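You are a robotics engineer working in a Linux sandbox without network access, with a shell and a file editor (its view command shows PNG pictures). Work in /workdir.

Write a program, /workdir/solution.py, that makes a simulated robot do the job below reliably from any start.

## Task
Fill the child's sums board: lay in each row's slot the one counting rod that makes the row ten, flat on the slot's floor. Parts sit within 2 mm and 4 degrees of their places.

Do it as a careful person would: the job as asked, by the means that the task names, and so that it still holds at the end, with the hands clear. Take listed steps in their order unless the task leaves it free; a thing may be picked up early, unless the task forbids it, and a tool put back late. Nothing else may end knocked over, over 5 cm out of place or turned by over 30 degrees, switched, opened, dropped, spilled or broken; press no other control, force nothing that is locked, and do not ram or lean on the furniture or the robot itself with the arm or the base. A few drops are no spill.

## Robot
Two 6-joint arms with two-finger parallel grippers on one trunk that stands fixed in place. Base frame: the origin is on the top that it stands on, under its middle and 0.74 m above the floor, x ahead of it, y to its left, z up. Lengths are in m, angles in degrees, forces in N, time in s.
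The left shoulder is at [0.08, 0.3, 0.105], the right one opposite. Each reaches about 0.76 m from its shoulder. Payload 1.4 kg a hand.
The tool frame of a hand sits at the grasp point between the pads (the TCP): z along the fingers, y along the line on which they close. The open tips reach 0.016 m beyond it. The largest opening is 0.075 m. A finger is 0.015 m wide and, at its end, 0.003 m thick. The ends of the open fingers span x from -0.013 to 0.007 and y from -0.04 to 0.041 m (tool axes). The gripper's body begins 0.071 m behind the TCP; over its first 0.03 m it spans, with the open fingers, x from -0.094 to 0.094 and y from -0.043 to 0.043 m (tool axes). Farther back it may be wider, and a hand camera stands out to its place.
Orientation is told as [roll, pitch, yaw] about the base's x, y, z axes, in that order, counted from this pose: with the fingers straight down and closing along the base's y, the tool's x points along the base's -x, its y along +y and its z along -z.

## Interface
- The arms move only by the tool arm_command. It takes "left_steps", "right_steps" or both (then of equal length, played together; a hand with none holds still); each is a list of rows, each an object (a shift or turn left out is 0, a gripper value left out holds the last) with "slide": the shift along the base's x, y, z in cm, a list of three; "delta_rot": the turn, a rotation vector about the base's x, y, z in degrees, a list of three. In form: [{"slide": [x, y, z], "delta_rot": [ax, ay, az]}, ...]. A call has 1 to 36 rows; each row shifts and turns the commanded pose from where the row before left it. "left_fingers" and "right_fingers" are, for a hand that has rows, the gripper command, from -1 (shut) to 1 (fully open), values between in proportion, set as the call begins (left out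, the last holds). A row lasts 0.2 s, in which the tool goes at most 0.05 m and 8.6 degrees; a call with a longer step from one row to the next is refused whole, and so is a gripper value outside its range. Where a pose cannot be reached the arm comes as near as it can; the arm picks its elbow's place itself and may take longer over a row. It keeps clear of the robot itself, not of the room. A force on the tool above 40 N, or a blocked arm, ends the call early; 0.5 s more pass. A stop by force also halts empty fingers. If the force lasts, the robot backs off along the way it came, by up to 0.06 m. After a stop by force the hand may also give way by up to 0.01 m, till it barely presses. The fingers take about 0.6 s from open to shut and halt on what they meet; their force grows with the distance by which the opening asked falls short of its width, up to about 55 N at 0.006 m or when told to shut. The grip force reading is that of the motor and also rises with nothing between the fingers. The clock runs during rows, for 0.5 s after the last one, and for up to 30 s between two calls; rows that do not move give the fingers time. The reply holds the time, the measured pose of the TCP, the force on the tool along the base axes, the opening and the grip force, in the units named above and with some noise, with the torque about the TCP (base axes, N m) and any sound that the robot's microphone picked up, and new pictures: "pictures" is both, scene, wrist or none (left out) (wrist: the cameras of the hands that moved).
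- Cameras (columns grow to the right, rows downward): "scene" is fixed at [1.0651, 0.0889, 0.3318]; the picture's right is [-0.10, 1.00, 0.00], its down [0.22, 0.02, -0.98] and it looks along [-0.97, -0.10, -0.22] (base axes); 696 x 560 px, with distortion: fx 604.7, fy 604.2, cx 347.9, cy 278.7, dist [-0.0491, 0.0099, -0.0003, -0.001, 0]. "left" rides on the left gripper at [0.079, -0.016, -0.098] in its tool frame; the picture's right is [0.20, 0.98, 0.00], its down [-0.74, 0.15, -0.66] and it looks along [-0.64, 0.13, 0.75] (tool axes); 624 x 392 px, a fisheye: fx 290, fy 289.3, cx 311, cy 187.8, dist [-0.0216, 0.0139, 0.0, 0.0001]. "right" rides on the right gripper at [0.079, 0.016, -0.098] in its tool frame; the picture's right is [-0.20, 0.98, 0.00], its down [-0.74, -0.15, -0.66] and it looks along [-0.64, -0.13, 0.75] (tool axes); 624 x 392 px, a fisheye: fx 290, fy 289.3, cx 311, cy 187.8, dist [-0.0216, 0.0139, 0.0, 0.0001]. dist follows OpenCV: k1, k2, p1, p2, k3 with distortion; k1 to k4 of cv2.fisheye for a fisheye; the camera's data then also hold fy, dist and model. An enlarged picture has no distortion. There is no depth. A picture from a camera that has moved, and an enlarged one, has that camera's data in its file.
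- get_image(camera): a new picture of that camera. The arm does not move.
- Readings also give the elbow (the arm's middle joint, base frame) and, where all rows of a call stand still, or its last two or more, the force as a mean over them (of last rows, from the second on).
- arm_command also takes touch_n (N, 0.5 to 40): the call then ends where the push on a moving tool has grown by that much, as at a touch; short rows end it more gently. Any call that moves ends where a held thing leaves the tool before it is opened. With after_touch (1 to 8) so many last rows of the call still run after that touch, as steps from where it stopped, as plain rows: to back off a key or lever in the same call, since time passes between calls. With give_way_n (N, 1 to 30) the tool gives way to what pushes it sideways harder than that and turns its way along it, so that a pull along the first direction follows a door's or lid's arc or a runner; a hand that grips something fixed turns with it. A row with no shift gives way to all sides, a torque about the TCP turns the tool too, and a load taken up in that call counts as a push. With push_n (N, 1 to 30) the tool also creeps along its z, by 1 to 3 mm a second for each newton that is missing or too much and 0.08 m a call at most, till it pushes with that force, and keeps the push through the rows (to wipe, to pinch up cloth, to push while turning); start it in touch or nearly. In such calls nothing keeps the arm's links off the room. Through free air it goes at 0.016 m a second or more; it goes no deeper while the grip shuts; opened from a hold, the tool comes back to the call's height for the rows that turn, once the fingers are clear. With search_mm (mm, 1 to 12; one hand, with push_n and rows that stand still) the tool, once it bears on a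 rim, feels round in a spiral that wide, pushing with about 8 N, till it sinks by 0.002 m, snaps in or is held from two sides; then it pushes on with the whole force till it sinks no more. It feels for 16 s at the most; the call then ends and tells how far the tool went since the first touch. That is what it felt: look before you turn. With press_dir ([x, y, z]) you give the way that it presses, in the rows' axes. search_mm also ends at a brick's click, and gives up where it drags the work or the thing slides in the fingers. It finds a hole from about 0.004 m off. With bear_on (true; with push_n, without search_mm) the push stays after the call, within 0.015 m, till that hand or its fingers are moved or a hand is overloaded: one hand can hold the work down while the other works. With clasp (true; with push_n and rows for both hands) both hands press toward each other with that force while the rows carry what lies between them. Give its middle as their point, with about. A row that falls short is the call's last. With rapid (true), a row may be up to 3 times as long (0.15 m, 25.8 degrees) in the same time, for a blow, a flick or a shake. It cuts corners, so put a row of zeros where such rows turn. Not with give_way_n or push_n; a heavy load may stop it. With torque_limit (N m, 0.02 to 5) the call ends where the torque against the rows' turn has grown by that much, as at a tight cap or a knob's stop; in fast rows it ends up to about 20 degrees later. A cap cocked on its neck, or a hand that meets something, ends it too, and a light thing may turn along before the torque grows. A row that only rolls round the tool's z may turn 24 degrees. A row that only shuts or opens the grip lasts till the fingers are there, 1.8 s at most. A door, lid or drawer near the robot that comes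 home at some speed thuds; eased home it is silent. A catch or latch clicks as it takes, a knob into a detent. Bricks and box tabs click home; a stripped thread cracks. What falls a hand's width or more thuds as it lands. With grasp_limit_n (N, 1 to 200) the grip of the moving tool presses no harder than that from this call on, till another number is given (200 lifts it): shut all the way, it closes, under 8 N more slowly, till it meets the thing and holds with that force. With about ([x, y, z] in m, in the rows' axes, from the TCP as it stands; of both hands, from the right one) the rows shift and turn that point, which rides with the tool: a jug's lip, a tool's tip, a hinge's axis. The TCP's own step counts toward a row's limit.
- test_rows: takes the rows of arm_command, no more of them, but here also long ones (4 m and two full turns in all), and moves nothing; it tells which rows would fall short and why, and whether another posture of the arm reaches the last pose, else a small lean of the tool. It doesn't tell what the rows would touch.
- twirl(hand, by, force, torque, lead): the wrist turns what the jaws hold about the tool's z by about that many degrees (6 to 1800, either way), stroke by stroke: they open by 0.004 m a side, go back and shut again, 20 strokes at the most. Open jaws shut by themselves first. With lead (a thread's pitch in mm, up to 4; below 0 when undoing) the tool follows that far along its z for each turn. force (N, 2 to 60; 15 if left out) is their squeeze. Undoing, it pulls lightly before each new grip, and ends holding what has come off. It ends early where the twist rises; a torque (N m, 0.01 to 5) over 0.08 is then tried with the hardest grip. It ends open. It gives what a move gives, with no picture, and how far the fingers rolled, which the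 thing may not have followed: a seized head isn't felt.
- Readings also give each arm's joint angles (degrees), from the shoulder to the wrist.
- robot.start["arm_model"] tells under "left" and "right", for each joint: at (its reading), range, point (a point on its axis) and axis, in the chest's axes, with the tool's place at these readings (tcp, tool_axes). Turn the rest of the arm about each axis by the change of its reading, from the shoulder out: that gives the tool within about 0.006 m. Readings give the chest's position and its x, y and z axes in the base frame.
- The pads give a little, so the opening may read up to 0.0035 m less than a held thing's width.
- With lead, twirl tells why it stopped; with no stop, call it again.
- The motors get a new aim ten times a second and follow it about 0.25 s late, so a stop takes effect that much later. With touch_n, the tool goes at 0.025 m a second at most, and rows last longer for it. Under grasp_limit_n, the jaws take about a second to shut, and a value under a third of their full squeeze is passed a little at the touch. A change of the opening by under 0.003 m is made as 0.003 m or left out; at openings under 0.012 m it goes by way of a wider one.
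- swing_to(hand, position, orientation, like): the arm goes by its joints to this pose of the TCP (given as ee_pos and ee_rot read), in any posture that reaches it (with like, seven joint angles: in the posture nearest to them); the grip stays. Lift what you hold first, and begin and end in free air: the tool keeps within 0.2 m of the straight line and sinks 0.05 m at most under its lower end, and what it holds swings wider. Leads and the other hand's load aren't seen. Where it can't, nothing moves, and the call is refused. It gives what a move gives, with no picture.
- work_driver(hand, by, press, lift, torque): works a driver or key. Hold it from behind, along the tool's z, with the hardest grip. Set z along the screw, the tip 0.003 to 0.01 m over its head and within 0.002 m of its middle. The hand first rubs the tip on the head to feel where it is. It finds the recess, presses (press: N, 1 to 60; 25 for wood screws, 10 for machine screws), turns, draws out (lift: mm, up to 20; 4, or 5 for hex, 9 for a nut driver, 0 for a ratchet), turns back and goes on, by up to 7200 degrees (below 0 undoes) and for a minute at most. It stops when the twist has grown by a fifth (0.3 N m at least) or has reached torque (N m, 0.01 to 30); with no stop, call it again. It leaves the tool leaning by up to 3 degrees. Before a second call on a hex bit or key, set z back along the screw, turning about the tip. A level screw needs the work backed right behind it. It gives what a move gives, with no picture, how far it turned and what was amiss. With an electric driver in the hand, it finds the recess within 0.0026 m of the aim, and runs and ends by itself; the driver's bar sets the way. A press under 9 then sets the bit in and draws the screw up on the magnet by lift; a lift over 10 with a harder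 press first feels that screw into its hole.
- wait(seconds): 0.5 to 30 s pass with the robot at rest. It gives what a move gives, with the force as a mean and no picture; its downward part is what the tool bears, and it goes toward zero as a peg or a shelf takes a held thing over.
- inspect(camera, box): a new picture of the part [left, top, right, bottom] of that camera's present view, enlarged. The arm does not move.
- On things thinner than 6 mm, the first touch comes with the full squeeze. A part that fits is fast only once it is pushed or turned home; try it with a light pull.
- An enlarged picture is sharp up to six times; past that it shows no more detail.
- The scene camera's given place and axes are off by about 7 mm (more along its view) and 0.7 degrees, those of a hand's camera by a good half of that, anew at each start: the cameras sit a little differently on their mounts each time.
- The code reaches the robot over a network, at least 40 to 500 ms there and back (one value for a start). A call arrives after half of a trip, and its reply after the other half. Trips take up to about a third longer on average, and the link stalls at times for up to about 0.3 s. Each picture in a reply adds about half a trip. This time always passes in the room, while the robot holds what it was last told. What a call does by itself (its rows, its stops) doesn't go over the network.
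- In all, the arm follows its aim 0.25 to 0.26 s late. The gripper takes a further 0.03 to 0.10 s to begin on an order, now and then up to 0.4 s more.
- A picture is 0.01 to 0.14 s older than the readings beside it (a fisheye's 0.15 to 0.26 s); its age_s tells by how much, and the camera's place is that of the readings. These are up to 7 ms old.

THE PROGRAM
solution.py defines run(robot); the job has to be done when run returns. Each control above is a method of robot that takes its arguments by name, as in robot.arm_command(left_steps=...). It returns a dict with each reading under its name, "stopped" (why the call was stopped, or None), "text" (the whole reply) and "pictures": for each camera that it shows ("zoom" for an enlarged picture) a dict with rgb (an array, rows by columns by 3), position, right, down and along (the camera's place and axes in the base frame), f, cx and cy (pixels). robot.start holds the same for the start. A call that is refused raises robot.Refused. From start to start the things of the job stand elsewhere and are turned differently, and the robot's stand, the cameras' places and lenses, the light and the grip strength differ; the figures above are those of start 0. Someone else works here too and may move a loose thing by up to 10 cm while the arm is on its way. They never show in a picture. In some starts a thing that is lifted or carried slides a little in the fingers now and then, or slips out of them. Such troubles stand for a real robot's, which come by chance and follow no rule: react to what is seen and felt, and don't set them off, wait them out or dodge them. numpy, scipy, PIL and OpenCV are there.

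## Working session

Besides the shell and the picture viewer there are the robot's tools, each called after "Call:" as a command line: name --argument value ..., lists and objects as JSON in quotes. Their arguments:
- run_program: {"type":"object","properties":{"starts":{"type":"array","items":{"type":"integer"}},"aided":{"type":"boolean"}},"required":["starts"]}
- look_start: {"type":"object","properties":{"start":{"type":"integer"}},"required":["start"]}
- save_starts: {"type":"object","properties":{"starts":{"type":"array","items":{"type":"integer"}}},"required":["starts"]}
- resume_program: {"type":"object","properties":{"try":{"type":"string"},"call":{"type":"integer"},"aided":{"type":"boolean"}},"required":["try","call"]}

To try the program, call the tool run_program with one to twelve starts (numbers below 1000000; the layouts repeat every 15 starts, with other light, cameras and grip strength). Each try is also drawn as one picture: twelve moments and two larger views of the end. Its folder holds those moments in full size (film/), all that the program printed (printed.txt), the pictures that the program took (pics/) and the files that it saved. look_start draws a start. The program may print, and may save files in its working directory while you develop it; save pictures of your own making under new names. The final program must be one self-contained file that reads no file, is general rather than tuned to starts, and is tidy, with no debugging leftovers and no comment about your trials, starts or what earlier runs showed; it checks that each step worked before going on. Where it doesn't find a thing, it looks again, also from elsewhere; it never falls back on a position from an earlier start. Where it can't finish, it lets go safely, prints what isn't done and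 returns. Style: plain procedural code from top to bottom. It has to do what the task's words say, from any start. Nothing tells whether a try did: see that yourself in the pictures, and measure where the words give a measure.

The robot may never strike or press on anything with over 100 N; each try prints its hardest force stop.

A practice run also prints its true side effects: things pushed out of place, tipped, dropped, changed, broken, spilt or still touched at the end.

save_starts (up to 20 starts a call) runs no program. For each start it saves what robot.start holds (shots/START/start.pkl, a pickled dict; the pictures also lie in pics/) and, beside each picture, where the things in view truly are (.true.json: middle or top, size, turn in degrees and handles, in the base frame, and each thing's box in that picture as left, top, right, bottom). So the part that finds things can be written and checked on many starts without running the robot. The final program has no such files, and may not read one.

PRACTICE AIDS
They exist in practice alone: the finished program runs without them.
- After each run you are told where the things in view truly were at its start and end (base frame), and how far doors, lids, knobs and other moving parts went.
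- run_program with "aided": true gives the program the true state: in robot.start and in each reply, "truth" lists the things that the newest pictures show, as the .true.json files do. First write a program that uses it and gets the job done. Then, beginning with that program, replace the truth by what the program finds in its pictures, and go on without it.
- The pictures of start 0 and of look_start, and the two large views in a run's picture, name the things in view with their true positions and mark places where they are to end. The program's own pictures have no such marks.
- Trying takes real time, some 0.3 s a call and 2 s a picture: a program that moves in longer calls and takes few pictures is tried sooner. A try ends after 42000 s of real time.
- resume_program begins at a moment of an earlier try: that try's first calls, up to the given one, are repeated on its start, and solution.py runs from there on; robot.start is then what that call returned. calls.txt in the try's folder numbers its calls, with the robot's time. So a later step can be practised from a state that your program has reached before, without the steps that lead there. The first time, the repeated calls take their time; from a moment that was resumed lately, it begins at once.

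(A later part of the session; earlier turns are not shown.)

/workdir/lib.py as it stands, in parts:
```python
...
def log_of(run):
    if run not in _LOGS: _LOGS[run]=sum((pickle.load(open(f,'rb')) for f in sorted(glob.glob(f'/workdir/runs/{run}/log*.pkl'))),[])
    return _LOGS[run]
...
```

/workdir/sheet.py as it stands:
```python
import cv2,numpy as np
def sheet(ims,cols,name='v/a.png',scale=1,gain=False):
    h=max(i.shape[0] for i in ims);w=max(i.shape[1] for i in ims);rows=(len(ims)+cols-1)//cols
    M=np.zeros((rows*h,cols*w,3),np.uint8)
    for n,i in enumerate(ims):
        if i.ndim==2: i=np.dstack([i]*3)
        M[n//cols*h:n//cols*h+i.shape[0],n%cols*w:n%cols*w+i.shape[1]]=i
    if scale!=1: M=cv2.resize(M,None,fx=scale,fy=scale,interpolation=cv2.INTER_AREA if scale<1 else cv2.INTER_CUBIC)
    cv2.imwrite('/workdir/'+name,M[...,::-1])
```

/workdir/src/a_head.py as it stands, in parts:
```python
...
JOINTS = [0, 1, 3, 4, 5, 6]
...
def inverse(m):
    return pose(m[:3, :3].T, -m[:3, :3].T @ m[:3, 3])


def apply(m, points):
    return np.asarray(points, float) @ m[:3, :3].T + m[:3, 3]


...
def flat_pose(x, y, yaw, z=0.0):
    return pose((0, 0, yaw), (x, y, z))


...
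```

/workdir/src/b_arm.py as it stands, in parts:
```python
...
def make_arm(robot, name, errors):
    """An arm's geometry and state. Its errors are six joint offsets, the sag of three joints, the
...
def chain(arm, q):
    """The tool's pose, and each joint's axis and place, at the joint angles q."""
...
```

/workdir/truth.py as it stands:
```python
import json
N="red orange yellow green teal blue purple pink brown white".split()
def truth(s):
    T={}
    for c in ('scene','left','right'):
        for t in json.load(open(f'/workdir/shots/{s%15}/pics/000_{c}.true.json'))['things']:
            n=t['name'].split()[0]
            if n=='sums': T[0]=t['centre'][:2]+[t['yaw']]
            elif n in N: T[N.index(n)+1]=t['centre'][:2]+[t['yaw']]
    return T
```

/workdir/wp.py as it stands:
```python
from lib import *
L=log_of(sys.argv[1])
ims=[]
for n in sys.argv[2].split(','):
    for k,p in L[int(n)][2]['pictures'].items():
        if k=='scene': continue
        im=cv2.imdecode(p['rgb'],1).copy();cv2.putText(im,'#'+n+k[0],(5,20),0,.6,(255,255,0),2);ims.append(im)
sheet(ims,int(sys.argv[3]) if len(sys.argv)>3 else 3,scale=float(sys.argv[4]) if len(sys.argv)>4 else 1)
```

Call:
run_program --starts '[21,22,23]' --aided true

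```text
start 21: the program ran to its end; ended at 1589 s after 466 calls; force stops 0; side effects: none; picture: runs/016_start21/film.png
truly, at the start (base frame, m): sums board middle [0.239, 0.019, 0.008], turned 90.0 degrees; red counting rod middle [0.151, -0.135, 0.009], turned 79.0 degrees; orange counting rod middle [0.323, 0.231, 0.009], turned 102.0 degrees; yellow counting rod middle [0.028, 0.148, 0.009], turned 111.0 degrees; green counting rod middle [0.376, -0.221, 0.009], turned 52.0 degrees; teal counting rod middle [0.183, -0.206, 0.009], turned 82.0 degrees; blue counting rod middle [0.266, 0.242, 0.009], turned 82.0 degrees; purple counting rod middle [0.219, -0.26, 0.009], turned 84.0 degrees; pink counting rod middle [0.372, 0.233, 0.009], turned 77.0 degrees; brown counting rod middle [0.213, 0.292, 0.009], turned 79.0 degrees; white counting rod middle [0.293, -0.259, 0.009], turned 85.0 degrees
truly, at the end (base frame, m): sums board middle [0.238, 0.023, 0.008], turned 89.0 degrees; red counting rod middle [0.104, 0.101, 0.018], turned 89.0 degrees; orange counting rod middle [0.134, 0.092, 0.018], turned 89.0 degrees; yellow counting rod middle [0.164, 0.082, 0.018], turned 88.0 degrees; green counting rod middle [0.193, 0.071, 0.018], turned 88.0 degrees; teal counting rod middle [0.224, 0.062, 0.018], turned 89.0 degrees; blue counting rod middle [0.254, 0.053, 0.018], turned -91.0 degrees; purple counting rod middle [0.284, 0.043, 0.018], turned 89.0 degrees; pink counting rod middle [0.313, 0.033, 0.018], turned 89.0 degrees; brown counting rod middle [0.343, 0.024, 0.018], turned 89.0 degrees; white counting rod middle [0.373, 0.014, 0.018], turned 89.0 degrees
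All ten rods were seen lying in their slots.
78 events

start 22: the program ran to its end; ended at 945 s after 305 calls; force stops 0; side effects: none; picture: runs/016_start22/film.png
truly, at the start (base frame, m): sums board middle [0.248, 0.008, 0.008], turned 86.0 degrees; red counting rod middle [0.149, -0.178, 0.009], turned 73.0 degrees; orange counting rod middle [0.328, 0.193, 0.009], turned 63.0 degrees; yellow counting rod middle [0.151, 0.201, 0.009], turned 71.0 degrees; green counting rod middle [0.407, -0.229, 0.009], turned 60.0 degrees; teal counting rod middle [0.045, -0.137, 0.009], turned 88.0 degrees; blue counting rod middle [0.269, 0.223, 0.009], turned 102.0 degrees; purple counting rod middle [0.197, -0.224, 0.009], turned 97.0 degrees; pink counting rod middle [0.392, 0.255, 0.009], turned 74.0 degrees; brown counting rod middle [0.22, 0.302, 0.009], turned 84.0 degrees; white counting rod middle [0.299, -0.242, 0.009], turned 75.0 degrees
truly, at the end (base frame, m): sums board middle [0.248, 0.01, 0.008], turned 85.0 degrees; red counting rod middle [0.121, 0.097, 0.018], turned 85.0 degrees; orange counting rod middle [0.149, 0.085, 0.018], turned 85.0 degrees; yellow counting rod middle [0.179, 0.073, 0.018], turned 85.0 degrees; green counting rod middle [0.207, 0.061, 0.018], turned 85.0 degrees; teal counting rod middle [0.237, 0.051, 0.018], turned 85.0 degrees; blue counting rod middle [0.265, 0.039, 0.018], turned 85.0 degrees; purple counting rod middle [0.295, 0.027, 0.018], turned 85.0 degrees; pink counting rod middle [0.324, 0.016, 0.018], turned -95.0 degrees; brown counting rod middle [0.353, 0.004, 0.018], turned 85.0 degrees; white counting rod middle [0.383, -0.008, 0.018], turned 85.0 degrees
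All ten rods were seen lying in their slots.
54 events

start 23: the program ran to its end; ended at 817 s after 281 calls; force stops 0; side effects: none; picture: runs/016_start23/film.png
truly, at the start (base frame, m): sums board middle [0.326, 0.219, 0.008], turned 50.0 degrees; red counting rod middle [0.32, 0.019, 0.009], turned 36.0 degrees; orange counting rod middle [0.509, 0.333, 0.009], turned 41.0 degrees; yellow counting rod middle [0.34, 0.475, 0.009], turned 15.0 degrees; green counting rod middle [0.144, -0.023, 0.009], turned 59.0 degrees; teal counting rod middle [0.063, 0.115, 0.009], turned 66.0 degrees; blue counting rod middle [0.476, 0.356, 0.009], turned 52.0 degrees; purple counting rod middle [0.122, 0.07, 0.009], turned 47.0 degrees; pink counting rod middle [0.591, 0.317, 0.009], turned 68.0 degrees; brown counting rod middle [0.442, 0.459, 0.009], turned 48.0 degrees; white counting rod middle [0.174, -0.054, 0.009], turned 50.0 degrees
truly, at the end (base frame, m): sums board middle [0.32, 0.219, 0.008], turned 51.0 degrees; red counting rod middle [0.263, 0.362, 0.018], turned 50.0 degrees; orange counting rod middle [0.281, 0.337, 0.018], turned -130.0 degrees; yellow counting rod middle [0.299, 0.31, 0.018], turned 51.0 degrees; green counting rod middle [0.316, 0.284, 0.018], turned -130.0 degrees; teal counting rod middle [0.334, 0.259, 0.018], turned 51.0 degrees; blue counting rod middle [0.351, 0.232, 0.018], turned 51.0 degrees; purple counting rod middle [0.368, 0.206, 0.018], turned -129.0 degrees; pink counting rod middle [0.386, 0.18, 0.018], turned 51.0 degrees; brown counting rod middle [0.403, 0.154, 0.018], turned 51.0 degrees; white counting rod middle [0.421, 0.128, 0.018], turned 51.0 degrees
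All ten rods were seen lying in their slots.
42 events
```

```bash
cd /workdir; python ev.py '016*' | cut -c1-330; cat t_y.py
```

```text
===== 016_start21
board #8 6 [234.0, 18.1, 89.2]; find #10 [1, 2, 3, 4, 5, 6, 7, 8, 9, 10] missing [] fingers [5, 4]; 
9#28 l c0.1 p0 r0 x55 DROP[142,-91,26 y8 t90] 
9#44 r c9.7 p-16 r0 x55 SHIFT tip [-58.0, 0.0] [-192.0, -70.0] 0; follow #45 9 moved take_rod; NOT TAKEN 9 #45 False; 
9#46 r c9.3 p-16 r0 x55 SHIFT tip [-58.0, 0.0] [-192.0, -70.0] 0; NOT TAKEN 9 #52 False; 
9#53 r c13.9 p-16 r8 x55 SHIFT tip [-58.0, 0.0] [-192.0, -70.0] 0; follow #54 9 moved take_rod; NOT TAKEN 9 #54 False; 
7#71 r c0.1 p0 r0 x55 DROP[-148,-96,21 y-5 t91] 
7#86 l c10.0 p-24 r0 x55 SHIFT tip [-58.0, 0.0] [-318.0, -40.0] 0; follow #97 7 UNSEEN set_down; set_down 7 #97 False; 
7#97 NO GRIP find #117 [7] missing [] fingers [5, 5]; 
7#119 r c12.4 p-16 r0 x55 SHIFT tip [-58.0, 0.0] [-192.0, -70.0] 1; follow #120 7 moved take_rod; NOT TAKEN 7 #120 False; 
6#136 l c-0.0 p0 r0 x54 DROP[60,-12,25 y6 t90] 
6#150 l c9.0 p-8 r0 x54 SHIFT tip [-58.0, 0.0] [-318.0, -70.0] 0; follow #160 6 UNSEEN set_down; set_down 6 #160 False; 
6#160 NO GRIP find #180 [6] missing [] fingers [5, 5]; ? 
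6#183 r c8.0 p-8 r0 x54 SHIFT tip [-58.0, 0.0] [292.0, -62.0] 1; #192 arm_command None [' out of reach, approached as far as the arm can: row 3 (row 3: the; follow #194 6 moved set_down; set_down 6 #194 True; 
2#237 l c-0.1 p0 r0 x18 follow #238 2 UNSEEN take_rod; NOT TAKEN 2 #240 False; 
2#240 NO GRIP find #257 [2] missing [2] fingers [5, 5]; 
2#257 NO GRIP 
1#260 r c3.4 p0 r0 x9 DROP[-38,81,25 y-4 t0] 
6#289 l c7.0 p0 r0 x54 SHIFT tip [-58.0, 0.0] [-210.0, -88.0] 2; follow #300 6 moved set_down; set_down 6 #300 True; 
2#300 NO GRIP find #316 [2] missing [2] fingers [5, 5]; 
2#316 NO GRIP 
9#318 l c7.2 p0 r0 x55 SHIFT tip [-58.0, 0.0] [262.0, -92.0] 0; follow #329 9 moved set_down; set_down 9 #329 True; 
9#330 l c7.0 p0 r0 x55 SHIFT tip [-58.0, 0.0] [262.0, -92.0] 1; follow #340 9 moved set_down; set_down 9 #340 True; 
6#356 r c12.0 p0 r0 x54 SHIFT tip [-58.0, 0.0] [-192.0, -100.0] 3; follow #366 6 moved set_down; set_down 6 #366 True; 
6#367 r c12.0 p0 r0 x54 SHIFT tip [-58.0, 0.0] [-192.0, -100.0] 4; follow #377 6 moved set_down; set_down 6 #377 True; 
6#378 r c12.0 p0 r0 x54 SHIFT tip [-58.0, 0.0] [-192.0, -100.0] 5; follow #388 6 moved set_down; set_down 6 #388 True; 
6#389 r c12.0 p0 r0 x54 SHIFT tip [-58.0, 0.0] [-192.0, -100.0] 6; follow #399 6 moved set_down; set_down 6 #399 True; 
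2#399 NO GRIP find #416 [2] missing [] fingers [5, 5]; 
6#433 r c17.0 p0 r0 x54 SHIFT tip [-58.0, 0.0] [-192.0, -100.0] 7; follow #443 6 moved set_down; set_down 6 #443 True; 
6#444 r c10.0 p0 r0 x54 g OK ns6#457 ns7#457 ns8#457 ns9#457 ns10#457 ns7#458 ns8#458 ns9#458 ns10#458 ns8#459 ns9#459 ns10#459 ns9#460 ns10#460 ns10#461 END #466 t 1588.7 cpu 257.5;
===== 016_start22
board #8 6 [247.7, 8.1, 85.0]; find #13 [1, 2, 3, 4, 5, 6, 7, 8, 9, 10] missing [] fingers [5, 5]; 
10#15 r c0.1 p0 r0 x55 g g g g NOT SEATED 10 #31 lay_rod; 
9#35 l c1.8 p8 r0 x55 DROP[37,-105,25 y-1 t22] 
9#50 l c9.8 p-8 r8 x55 follow #51 9 moved take_rod; NOT TAKEN 9 #51 False; 
9#52 l c3.5 p-8 r0 x55 slid #57 [0.0, -5.5, 0.0, -1.6, 0.0, -4.7]; g g OK 
8#66 l c0.0 p0 r0 x55 DROP[182,-137,18 y-11 t89] 
8#80 l c7.3 p-8 r0 x55 SHIFT tip [-58.0, 0.0] [318.0, -70.0] 0; follow #91 8 moved set_down; set_down 8 #91 True; 
7#94 r c0.2 p0 r0 x55 DROP 
7#109 l c7.4 p0 r0 x55 SHIFT tip [-58.0, 0.0] [-210.0, -88.0] 0; #116 arm_command None [' out of reach, approached as far as the arm can: row 8 (row 8: the; #118 arm_command None [' out of reach, approached as far as the arm can: row 2 (row 2: the; #121 arm_command None [' out of reach, approached as far as the arm can: row 2 (r
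6#124 l c0.0 p0 r0 x54 DROP 
2#193 l c-0.1 p0 r0 x18 DROP 
8#234 l c7.0 p0 r0 x55 SHIFT tip [-58.0, 0.0] [318.0, -70.0] 1; follow #245 8 moved set_down; set_down 8 #245 True; 
8#246 l c7.0 p0 r0 x55 SHIFT tip [-58.0, 0.0] [318.0, -70.0] 2; follow #256 8 moved set_down; set_down 8 #256 True; 
7#258 r c7.0 p0 r0 x55 SHIFT tip [58.0, 0.0] [-240.0, -118.0] 1; follow #269 7 moved set_down; set_down 7 #269 True; 
8#284 l c10.2 p0 r0 x55 g g OK ns6#298 ns7#298 ns8#298 ns9#298 ns10#298 ns7#299 ns8#299 ns9#299 ns10#299 ns8#300 ns9#300 ns10#300 END #305 t 944.6 cpu 135.0;
===== 016_start23
board #8 6 [340.8, 206.2, 47.3]; find #10 [1, 2, 3, 4, 5, 6, 7, 8, 9, 10] missing [] fingers [5, 4]; 
10#12 l c0.3 p0 r0 x55 DROP[-127,-139,25 y18 t10] 
10#26 l c7.4 p-8 r0 x55 SHIFT tip [-58.0, 0.0] [-240.0, -58.0] 0; follow #27 10 moved take_rod; NOT TAKEN 10 #27 False; 
10#28 l c1.7 p0 r0 x55 g g g g OK OK 
9#46 l c0.1 p0 r0 x55 g g g NOT SEATED 9 #61 lay_rod; 
8#64 l c4.8 p16 r-8 x55 others moved #65; NOT TAKEN 8 #65 False; 
7#83 l c1.9 p8 r0 x55 DROP[-75,-60,25 y17 t90] 
7#98 l c8.6 p0 r0 x55 SHIFT tip [-58.0, 0.0] [-262.0, -92.0] 0; follow #99 7 moved take_rod; NOT TAKEN 7 #99 False; 
7#100 l c7.1 p0 r0 x55 SHIFT tip [-58.0, 0.0] [-262.0, -92.0] 0; follow #101 7 moved take_rod; NOT TAKEN 7 #101 False; 
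7#102 l c8.6 p0 r0 x55 SHIFT tip [-58.0, 0.0] [-262.0, -92.0] 0; follow #114 7 moved set_down; set_down 7 #114 True; 
4#144 l c9.2 p16 r0 x12 line_up failed #149; line_up failed #150; line_up failed #151; line_up failed #152; set_down 4 #159 True; board #166 6 [335.3, 210.9, 47.7]; 
3#183 l c-0.5 p0 r0 x27 others moved #184; NOT TAKEN 3 #184 False; 
2#198 l c0.6 p-8 r0 x18 DROP[180,20,9 y172 t0] 
7#238 l c7.0 p0 r0 x55 SHIFT tip [58.0, 0.0] [180.0, 242.0] 1; #249 arm_command stopped in row 4 (left hand): the arm was blocked; the commanded pose is ; follow #251 7 moved set_down; set_down 7 #251 True; 
7#252 l c7.0 p0 r0 x55 SHIFT tip [58.0, 0.0] [180.0, 242.0] 2; #262 arm_command stopped in row 4 (left hand): the arm was blocked; the commanded pose is ; follow #264 7 moved set_down; set_down 7 #264 True; 
7#265 l c0.9 p0 r0 x55 g g OK END #281 t 817.3 cpu 110.0;
from lib import *
import lib
for s in range(15):
    T=truth(s);print(s,[round(wrap(T[k][2]-T[0][2])) for k in NAMES])
for d in sorted(glob.glob('runs/01[234]_*')):
    run=d[5:];L=log_of(run)
    if not L: continue
    last={}
    for n,k,r in L:
        if r and r.get('pictures'):
            for t in r.get('truth',[]): last[t['name'].split()[0]]=t
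    if last: print(run,[round(wrap(last[NAMES[k]]['yaw']-last['sums']['yaw'])) for k in NAMES])
    lib._LOGS.clear()
```

View /workdir/runs/016_start21/film.png

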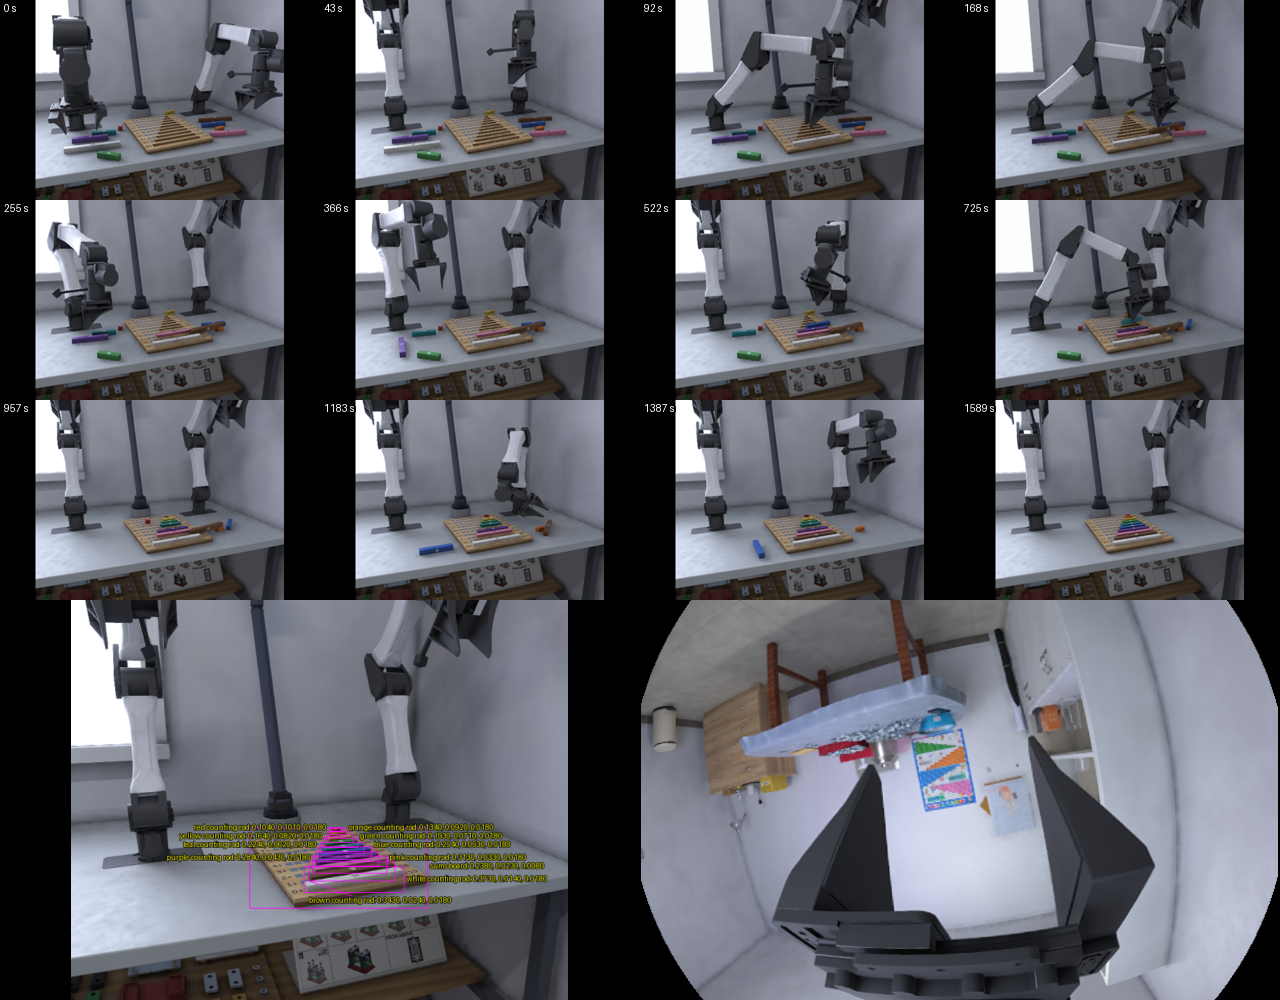

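```bash
cd /workdir && cat > cl.py <<'E'
"""calls a..b of a run with joint angles"""
from lib import *
for arg in sys.argv[1:]:
    run,r=arg.split(':');a,b=map(int,r.split(','));L=log_of(run);print('==',run)
    for i in range(a,b+1):
        n,k,r=L[i]
        if r is None: print(i,n,'REFUSED');continue
        hands=[h for h in('left','right') if h+'_steps' in k or k.get('hand')==h]
        for h in hands:
            print(i,n[:5],h[0],len(k.get(h+'_steps',[])),np.round(r.get(h+'_joint angles',[0]*7)).astype(int)[JOINTS],np.round(np.array(r.get(h+'_ee_pos',[0]))*1e3),r.get(h+'_force'),r.get(h+'_opening'),r.get('stopped') or '',[l[:400] for l in r['text'].split('\n') if 'short' in l] or '')
E
python cl.py 016_start21:0,20 016_start21:186,194 016_start21:462,466 016_start22:113,122 016_start23:243,251
```

```text
== 016_start21
1 arm_c r 16 [  0 -15  54  86  91   0] [ 290. -304.  414.] [0.0, -0.1, -1.1] 0.075  
2 arm_c l 9 [ -1 -10  95  86  90  -1] [268. 304. 202.] [2.5, 0.1, 1.2] 0.075  
3 arm_c l 10 [30 -9 95 84 90  1] [246. 190. 200.] [-0.8, 1.7, -1.4] 0.075  
4 arm_c l 10 [ 60 -10  95  85  90  -1] [164. 118. 204.] [0.8, -0.5, -0.8] 0.075  
5 arm_c l 21 [  0 -16  55  84  91   1] [291. 303. 417.] [-0.4, 0.0, -4.3] 0.075  
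6 arm_c r 13 [ 0 -9 95 84 90  1] [ 274. -297.  198.] [-0.1, 0.3, 0.2] 0.075  
7 arm_c r 10 [ 30 -10  95  86  90   0] [ 241. -195.  204.] [-0.6, -0.2, 0.0] 0.075  
8 arm_c r 9 [60 -9 94 85 90  0] [ 167. -112.  201.] [1.1, 0.1, 0.9] 0.075  
9 arm_c r 20 [  0 -16  54  86  90  -1] [ 287. -302.  415.] [-1.2, 0.5, -2.8] 0.075  
10 arm_c l 23 [30 -9 95 86 90 80] [249. 137. 205.] [1.2, 0.6, 0.7] 0.075  
11 arm_c l 22 [  0 -16  55  84  91   0] [292. 304. 420.] [0.5, -0.7, -3.4] 0.075  
12 arm_c r 3 [  0 -16  54  86  90  -1] [ 287. -302.  415.] [0.9, 1.1, 2.1] 0.0324  
13 test_ r 21 [0 0 0 0 0 0] [0.] None None  
14 arm_c r 30 [ 18  -3 122  63  98 -69] [ 295. -291.   68.] [-0.2, -0.5, 1.1] 0.0324  
15 arm_c r 5 [ 20   0 126  58  98 -67] [ 292. -285.   46.] [0.5, -1.1, 2.2] 0.0324  
16 arm_c r 8 [ 18   1 129  53  98 -68] [ 290. -291.   25.] [-0.2, 0.0, 1.6] 0.0324  
17 arm_c r 3 [ 18   1 130  52  98 -68] [ 290. -291.   24.] [-0.8, 1.4, 1.7] 0.0172  
18 arm_c r 7 [ 18  -3 122  64  98 -68] [ 290. -292.   70.] [0.7, -0.2, -2.0] 0.017  
19 arm_c r 17 [ 53  36  70  67 105 -39] [369.  -9.  77.] [-0.8, -0.6, -0.4] 0.017  
20 arm_c r 9 [ 53  37  75  61 105 -39] [370.  -7.  50.] [0.0, 0.9, 0.4] 0.017  
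== 016_start21
186 arm_c r 9 [  3  -1 128  44  91   1] [ 302. -291.   26.] [-0.7, -0.7, 1.6] 0.032  
187 arm_c r 3 [  3  -1 128  44  91   1] [ 302. -291.   25.] [1.0, -0.2, 1.6] 0.017  
188 arm_c r 7 [  3  -4 120  55  91   1] [ 302. -290.   73.] [1.2, 0.7, -1.5] 0.017  
189 arm_c r 34 [ 75  46  75   4 123 107] [278. 315.  85.] [-0.2, -2.3, 0.2] 0.017  
190 arm_c r 14 [ 75  50  79  -3 123 107] [276. 314.  33.] [-0.4, -0.4, 0.6] 0.017  
191 arm_c r 3 [ 75  50  79  -4 123 108] [277. 315.  36.] [1.1, 1.2, 1.2] 0.026  
192 arm_c r 5 [ 77  48  82  -4 124 108] [265. 309.  43.] [1.1, 3.8, -1.3] 0.026  ['right hand out of reach, approached as far as the arm can: row 3 (row 3: the arm would meet the other arm; short by 0.003 m and 0.0 degrees)']
193 swing r 0 [ 77  48  83  -4 124 108] [265. 307.  40.] [0.9, 0.3, 0.1] 0.026  
194 arm_c r 5 [ 76  45  80   1 124 108] [268. 307.  68.] [0.2, -0.3, -2.1] 0.032  
== 016_start21
462 arm_c r 4 [  68   25   82   72   90 -113] [250.  63.  95.] [-1.2, -0.2, -1.4] 0.075  
463 arm_c r 36 [ 14  -8  61  82  91 -22] [ 338. -253.  364.] [1.8, 1.5, 1.2] 0.075  
464 arm_c r 15 [  0 -16  56  85  92   0] [ 288. -303.  414.] [-0.1, 0.6, -1.0] 0.075  
465 arm_c l 23 [44 22 87 71 89 43] [281.  41.  88.] [0.7, 0.4, 1.2] 0.075  
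466 arm_c l 21 [ -1 -15  54  85  90   0] [292. 305. 416.] [1.0, -0.1, -2.1] 0.075  
== 016_start22
113 arm_c l 3 [ 54  31  84  67  88 -19] [278.  20.  41.] [0.2, -1.2, 1.5] 0.017  
114 arm_c l 7 [ 54  30  76  76  88 -19] [279.  20.  86.] [0.3, -0.5, -1.0] 0.017  
115 arm_c l 19 [ 82  63  41  57 143 -20] [ 277. -194.   61.] [0.4, 1.8, -0.4] 0.017  
116 arm_c l 13 [ 81  63  47  51 143 -21] [ 278. -193.   28.] [0.2, 7.5, 0.0] 0.017  ['left hand out of reach, approached as far as the arm can: row 8 (row 8: the arm would meet the other arm; short by 0.005 m and 0.0 degrees)']
117 swing l 0 [ 81  63  47  51 143 -21] [ 279. -192.   29.] [0.1, -2.2, 0.0] 0.017  
118 arm_c l 3 [ 81  64  48  49 143 -20] [ 280. -193.   22.] [0.1, 6.7, -0.2] 0.017  ['left hand out of reach, approached as far as the arm can: row 2 (row 2: the arm would meet the other arm; short by 0.005 m and 0.0 degrees)']
119 swing l 0 [ 81  63  48  49 143 -21] [ 281. -193.   23.] [-0.2, 1.1, -1.1] 0.017  
120 arm_c l 3 [ 81  63  47  50 143 -20] [ 280. -195.   29.] [0.6, 4.6, 0.0] 0.0258  
121 arm_c l 4 [ 82  63  47  50 143 -20] [ 278. -194.   31.] [0.2, -4.6, -0.8] 0.0258  ['left hand out of reach, approached as far as the arm can: row 2 (row 2: the arm would meet the other arm; short by 0.011 m and 0.0 degrees)']
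122 swing l 0 [ 81  63  47  50 143 -20] [ 278. -193.   31.] [-0.6, 1.5, -0.1] 0.0258  
== 016_start23
243 arm_c l 7 [57 30 80 75 91 60] [227. -22.  70.] [0.1, 0.7, -1.5] 0.017  
244 arm_c l 36 [-69  21 102  81  35 -40] [259. 482. 104.] [0.9, 1.0, -0.5] 0.017  
245 arm_c l 10 [-73  30 100  83  37 -38] [241. 496.  77.] [-1.6, -2.5, 0.2] 0.017  
246 arm_c l 13 [-72  38 100  77  39 -35] [243. 499.  30.] [-0.5, -2.2, 2.2] 0.017  
247 arm_c l 3 [-72  38 100  77  39 -34] [244. 498.  33.] [-1.6, -2.8, 4.3] 0.0257  
248 arm_c l 4 [-76  36  99  82  39 -43] [226. 510.  47.] [1.2, -2.4, -1.7] 0.026  
249 arm_c l 5 [-76  32 101  82  38 -45] [226. 506.  60.] [-0.6, -0.6, 0.7] 0.0319 stopped in row 4 (left hand): the arm was blocked; the commanded pose is now the measured one 
250 swing l 0 [-76  32 101  82  38 -45] [226. 506.  60.] [0.8, 0.8, 0.1] 0.0319  
```

```bash
cd /workdir && cat > /tmp/a.py <<'E'
import sys;sys.path.insert(0,'/workdir')
from lib import *
L=log_of('016_start23');st=L[0][2];st=dict(st,pictures={k:dict(p,rgb=cv2.imdecode(p['rgb'],1)) for k,p in st['pictures'].items()})
arm=make_arm(Record(start=st),'left',np.zeros(17));B=flat_pose(.32,.219,51)
for i in (246,248,249,262):
    q=np.array(L[i][2]['left_joint angles'])[JOINTS];print(i,(apply(inverse(B),chain(arm,q)[2][1:5])*1e3).round().tolist())
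L=log_of('016_start21');last=None
for i,(n,k,r) in enumerate(L):
    if r and r['pictures']:
        T={t['name'].split()[0]:t for t in r.get('truth',[])}
        if 'blue' in T:
            t=T['blue'];x=(round(t['tilt']/10)*10)
            if x!=last: print(i,x,t['yaw'],t['centre'],end=' | ')
            last=x
E
python /tmp/a.py; grep -n "ROD 4" -A22 runs/016_start23/notes.txt | cut -c1-200 | head -30; grep -n "ROD 9 #46" -A6 runs/016_start21/notes.txt | cut -c1-200; python cl.py 016_start21:47,53 016_start23:145,153; python wp.py 016_start23 246,251,149,150 2
```

```text
246 [[-82.0, 260.0, 105.0], [68.0, 318.0, 315.0], [262.0, 392.0, 173.0], [253.0, 389.0, 89.0]]
248 [[-83.0, 261.0, 105.0], [57.0, 327.0, 319.0], [253.0, 418.0, 190.0], [242.0, 413.0, 107.0]]
249 [[-83.0, 261.0, 105.0], [44.0, 321.0, 329.0], [243.0, 416.0, 206.0], [234.0, 411.0, 123.0]]
262 [[-83.0, 261.0, 105.0], [47.0, 322.0, 327.0], [247.0, 416.0, 205.0], [237.0, 411.0, 122.0]]
0 0 82.0 [0.266, 0.242, 0.009] | 149 90 96.0 [0.251, 0.079, 0.025] | 156 150 0.0 [0.308, -0.304, 0.066] | 160 180 -1.0 [0.304, -0.293, 0.009] | 189 120 -45.0 [0.299, 0.313, 0.064] | 194 90 -45.0 [0.292, 0.306, 0.009] | 296 30 -91.0 [0.318, -0.195, 0.061] | 300 90 -91.0 [0.34, -0.191, 0.009] | 362 150 179.0 [0.337, -0.175, 0.056] | 366 180 180.0 [0.337, -0.183, 0.009] | 373 120 180.0 [0.337, -0.176, 0.054] | 377 180 180.0 [0.336, -0.16, 0.009] | 384 120 180.0 [0.338, -0.175, 0.053] | 388 180 180.0 [0.338, -0.16, 0.009] | 395 120 180.0 [0.337, -0.176, 0.054] | 399 90 179.0 [0.338, -0.184, 0.009] | 439 30 178.0 [0.334, -0.173, 0.054] | 443 0 178.0 [0.334, -0.182, 0.009] | 450 20 -91.0 [0.257, 0.058, 0.061] | 456 0 -91.0 [0.254, 0.053, 0.018] | 69:ROD 4 #144 t 0 ('left', 9.2, 'turn', [0, 0, 0], 'pitch', 16, 'roll', 0, 'reach',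 12, 'open', 32, (0, -1))
70- took 4 #149 (17.0, [0.0, -0.1, 0.0, -2.3, 0.0, -1.8])
71-  !! line_up failed #149
72-  !! line_up failed #150
73-  !! line_up failed #151
74-  !! line_up failed #152
75-  !! set_down 4 #159 True
76-board #166 6 [335.3, 210.9, 47.7]
77:ROD 4 #169 t 0 ('left', -0.2, 'turn', [0, 0, 0], 'pitch', 0, 'roll', 0, 'reach', 36, 'open', 32, (180, 1))
78- took 4 #174 (17.0, [0.0, -0.0, 0.0, 0.9, 0.0, -0.8])
79-  glide #176 near [-6.0, -4.7, 4.2] far [-4.0, 10.6] rp [14.8, 5.1] TRUE [-2, -1, 17] 5 15 16
80-  glide #177 near [-5.0, -6.7, 4.1] far [-6.0, 10.0] rp [15.2, 4.8] TRUE [-5, -4, 18] 7 16 16
81-  bear #179 near [-0.9, 0.3, -9.2] far [0.4, -8.4] rp [-0.3, 0.6]
82-  seated 4 #182 lay_rod
83-ROD 3 #183 t 0 ('left', -0.5, 'turn', [0, 0, 180], 'pitch', 0, 'roll', 0, 'reach', 27, 'open', 32, (180, 1))
84-  !! others moved #184
85- !! NOT TAKEN 3 #184 False
86-ROD 3 #185 t 0 ('left', -0.5, 'turn', [0, 0, 180], 'pitch', 0, 'roll', 0, 'reach', 27, 'open', 32, (180, 1))
87- took 3 #190 (17.0, [0.0, -0.1, 0.0, 0.8, 0.0, -0.6])
88-  glide #192 near [-4.9, -6.5, 4.4] far [-5.6, 9.7] rp [15.0, 5.8] TRUE [-3, -4, 16] 4 14 16
89-  bear #194 near [0.3, -0.6, -8.7] far [-0.6, -8.3] rp [-0.3, 0.4]
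90-  seated 3 #197 lay_rod
91-ROD 2 #198 t 0 ('left', 0.6, 'turn', [0, 0, 180], 'pitch', -8, 'roll', 0, 'reach', 18, 'open', 32, (180, 1))
92- took 2 #203 (17.0, [0.0, 0.0, 0.0, -2.3, 0.0, -1.1])
93-  !! INJECTED DROP 2 #207
94-  !! line_up failed #208
95-  !! follow #211 2 moved set_down
96-  !! set_down 2 #211 True
97-ROD 2 #212 t 0 ('left', -0.4, 'turn', [0, 0, 0], 'pitch', 0, 'roll', 0, 'reach', 18, 'open', 32, (180, 1))
98- took 2 #217 (17.0, [0.0, 0.3, 0.0, -2.1, 0.0, 0.5])
18:ROD 9 #46 t 0 ('right', 9.3, 'turn', [0, 0, 180], 'pitch', -16, 'roll', 0, 'reach', 55, 'open', 32, None)
19-  !! tip [-58.0, 0.0] [-192.0, -70.0] 0
20- !! NOT TAKEN 9 #52 False
21-ROD 9 #53 t 0 ('right', 13.9, 'turn', [0, 0, 180], 'pitch', -16, 'roll', 8, 'reach', 55, 'open', 32, None)
22-  !! tip [-58.0, 0.0] [-192.0, -70.0] 0
23-  !! follow #54 9 moved take_rod
24- !! NOT TAKEN 9 #54 False
== 016_start21
47 arm_c r 4 [ 60  52  35  77  86 -40] [328. 130. 104.] [-1.2, -2.8, -0.6] 0.032  
48 arm_c r 6 [ 60  50  42  72  87 -40] [326. 130.  84.] [1.3, 2.5, 0.6] 0.032  
49 arm_c r 9 [ 61  51  46  67  87 -39] [325. 134.  58.] [-0.6, -0.2, 0.7] 0.032  
50 arm_c r 3 [ 61  51  46  67  86 -39] [325. 134.  58.] [-0.6, -1.5, -0.1] 0.0  
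51 arm_c r 3 [ 61  51  46  67  86 -39] [325. 134.  58.] [-0.6, -2.7, 0.1] 0.032  
52 arm_c r 6 [ 60  57  24  83  87 -39] [325. 133. 105.] [-2.1, -4.1, -1.7] 0.032  
53 test_ r 17 [0 0 0 0 0 0] [0.] None None  
== 016_start23
145 arm_c l 19 [ 80  30  84  83 101 -39] [170.  14.  80.] [-1.6, 3.4, -0.5] 0.0319  
146 arm_c l 7 [ 81  32  86  78 100 -38] [164.   9.  54.] [0.9, 0.7, 1.7] 0.0319  
147 arm_c l 9 [ 79  32  91  73 100 -39] [171.  16.  33.] [0.3, 0.6, 1.0] 0.0319  
148 arm_c l 3 [ 79  32  91  73 100 -39] [171.  16.  32.] [-0.2, 1.1, 1.0] 0.017  
149 arm_c l 7 [ 79  29  84  83 100 -39] [173.  16.  81.] [0.4, 0.0, -1.2] 0.017  
150 arm_c l 5 [ 80  23  86  82 102 -38] [170.  17. 106.] [1.1, -2.2, 0.6] 0.017  
151 arm_c l 5 [ 81  17  86  81 102 -37] [169.  17. 133.] [0.2, -2.7, 0.2] 0.017  
152 arm_c l 4 [ 81  12  85  81 104 -37] [170.  18. 163.] [0.5, 0.1, -2.0] 0.017  
153 arm_c l 4 [ 82   7  85  80 105 -36] [169.  18. 191.] [-0.3, -1.2, 0.1] 0.017  
```

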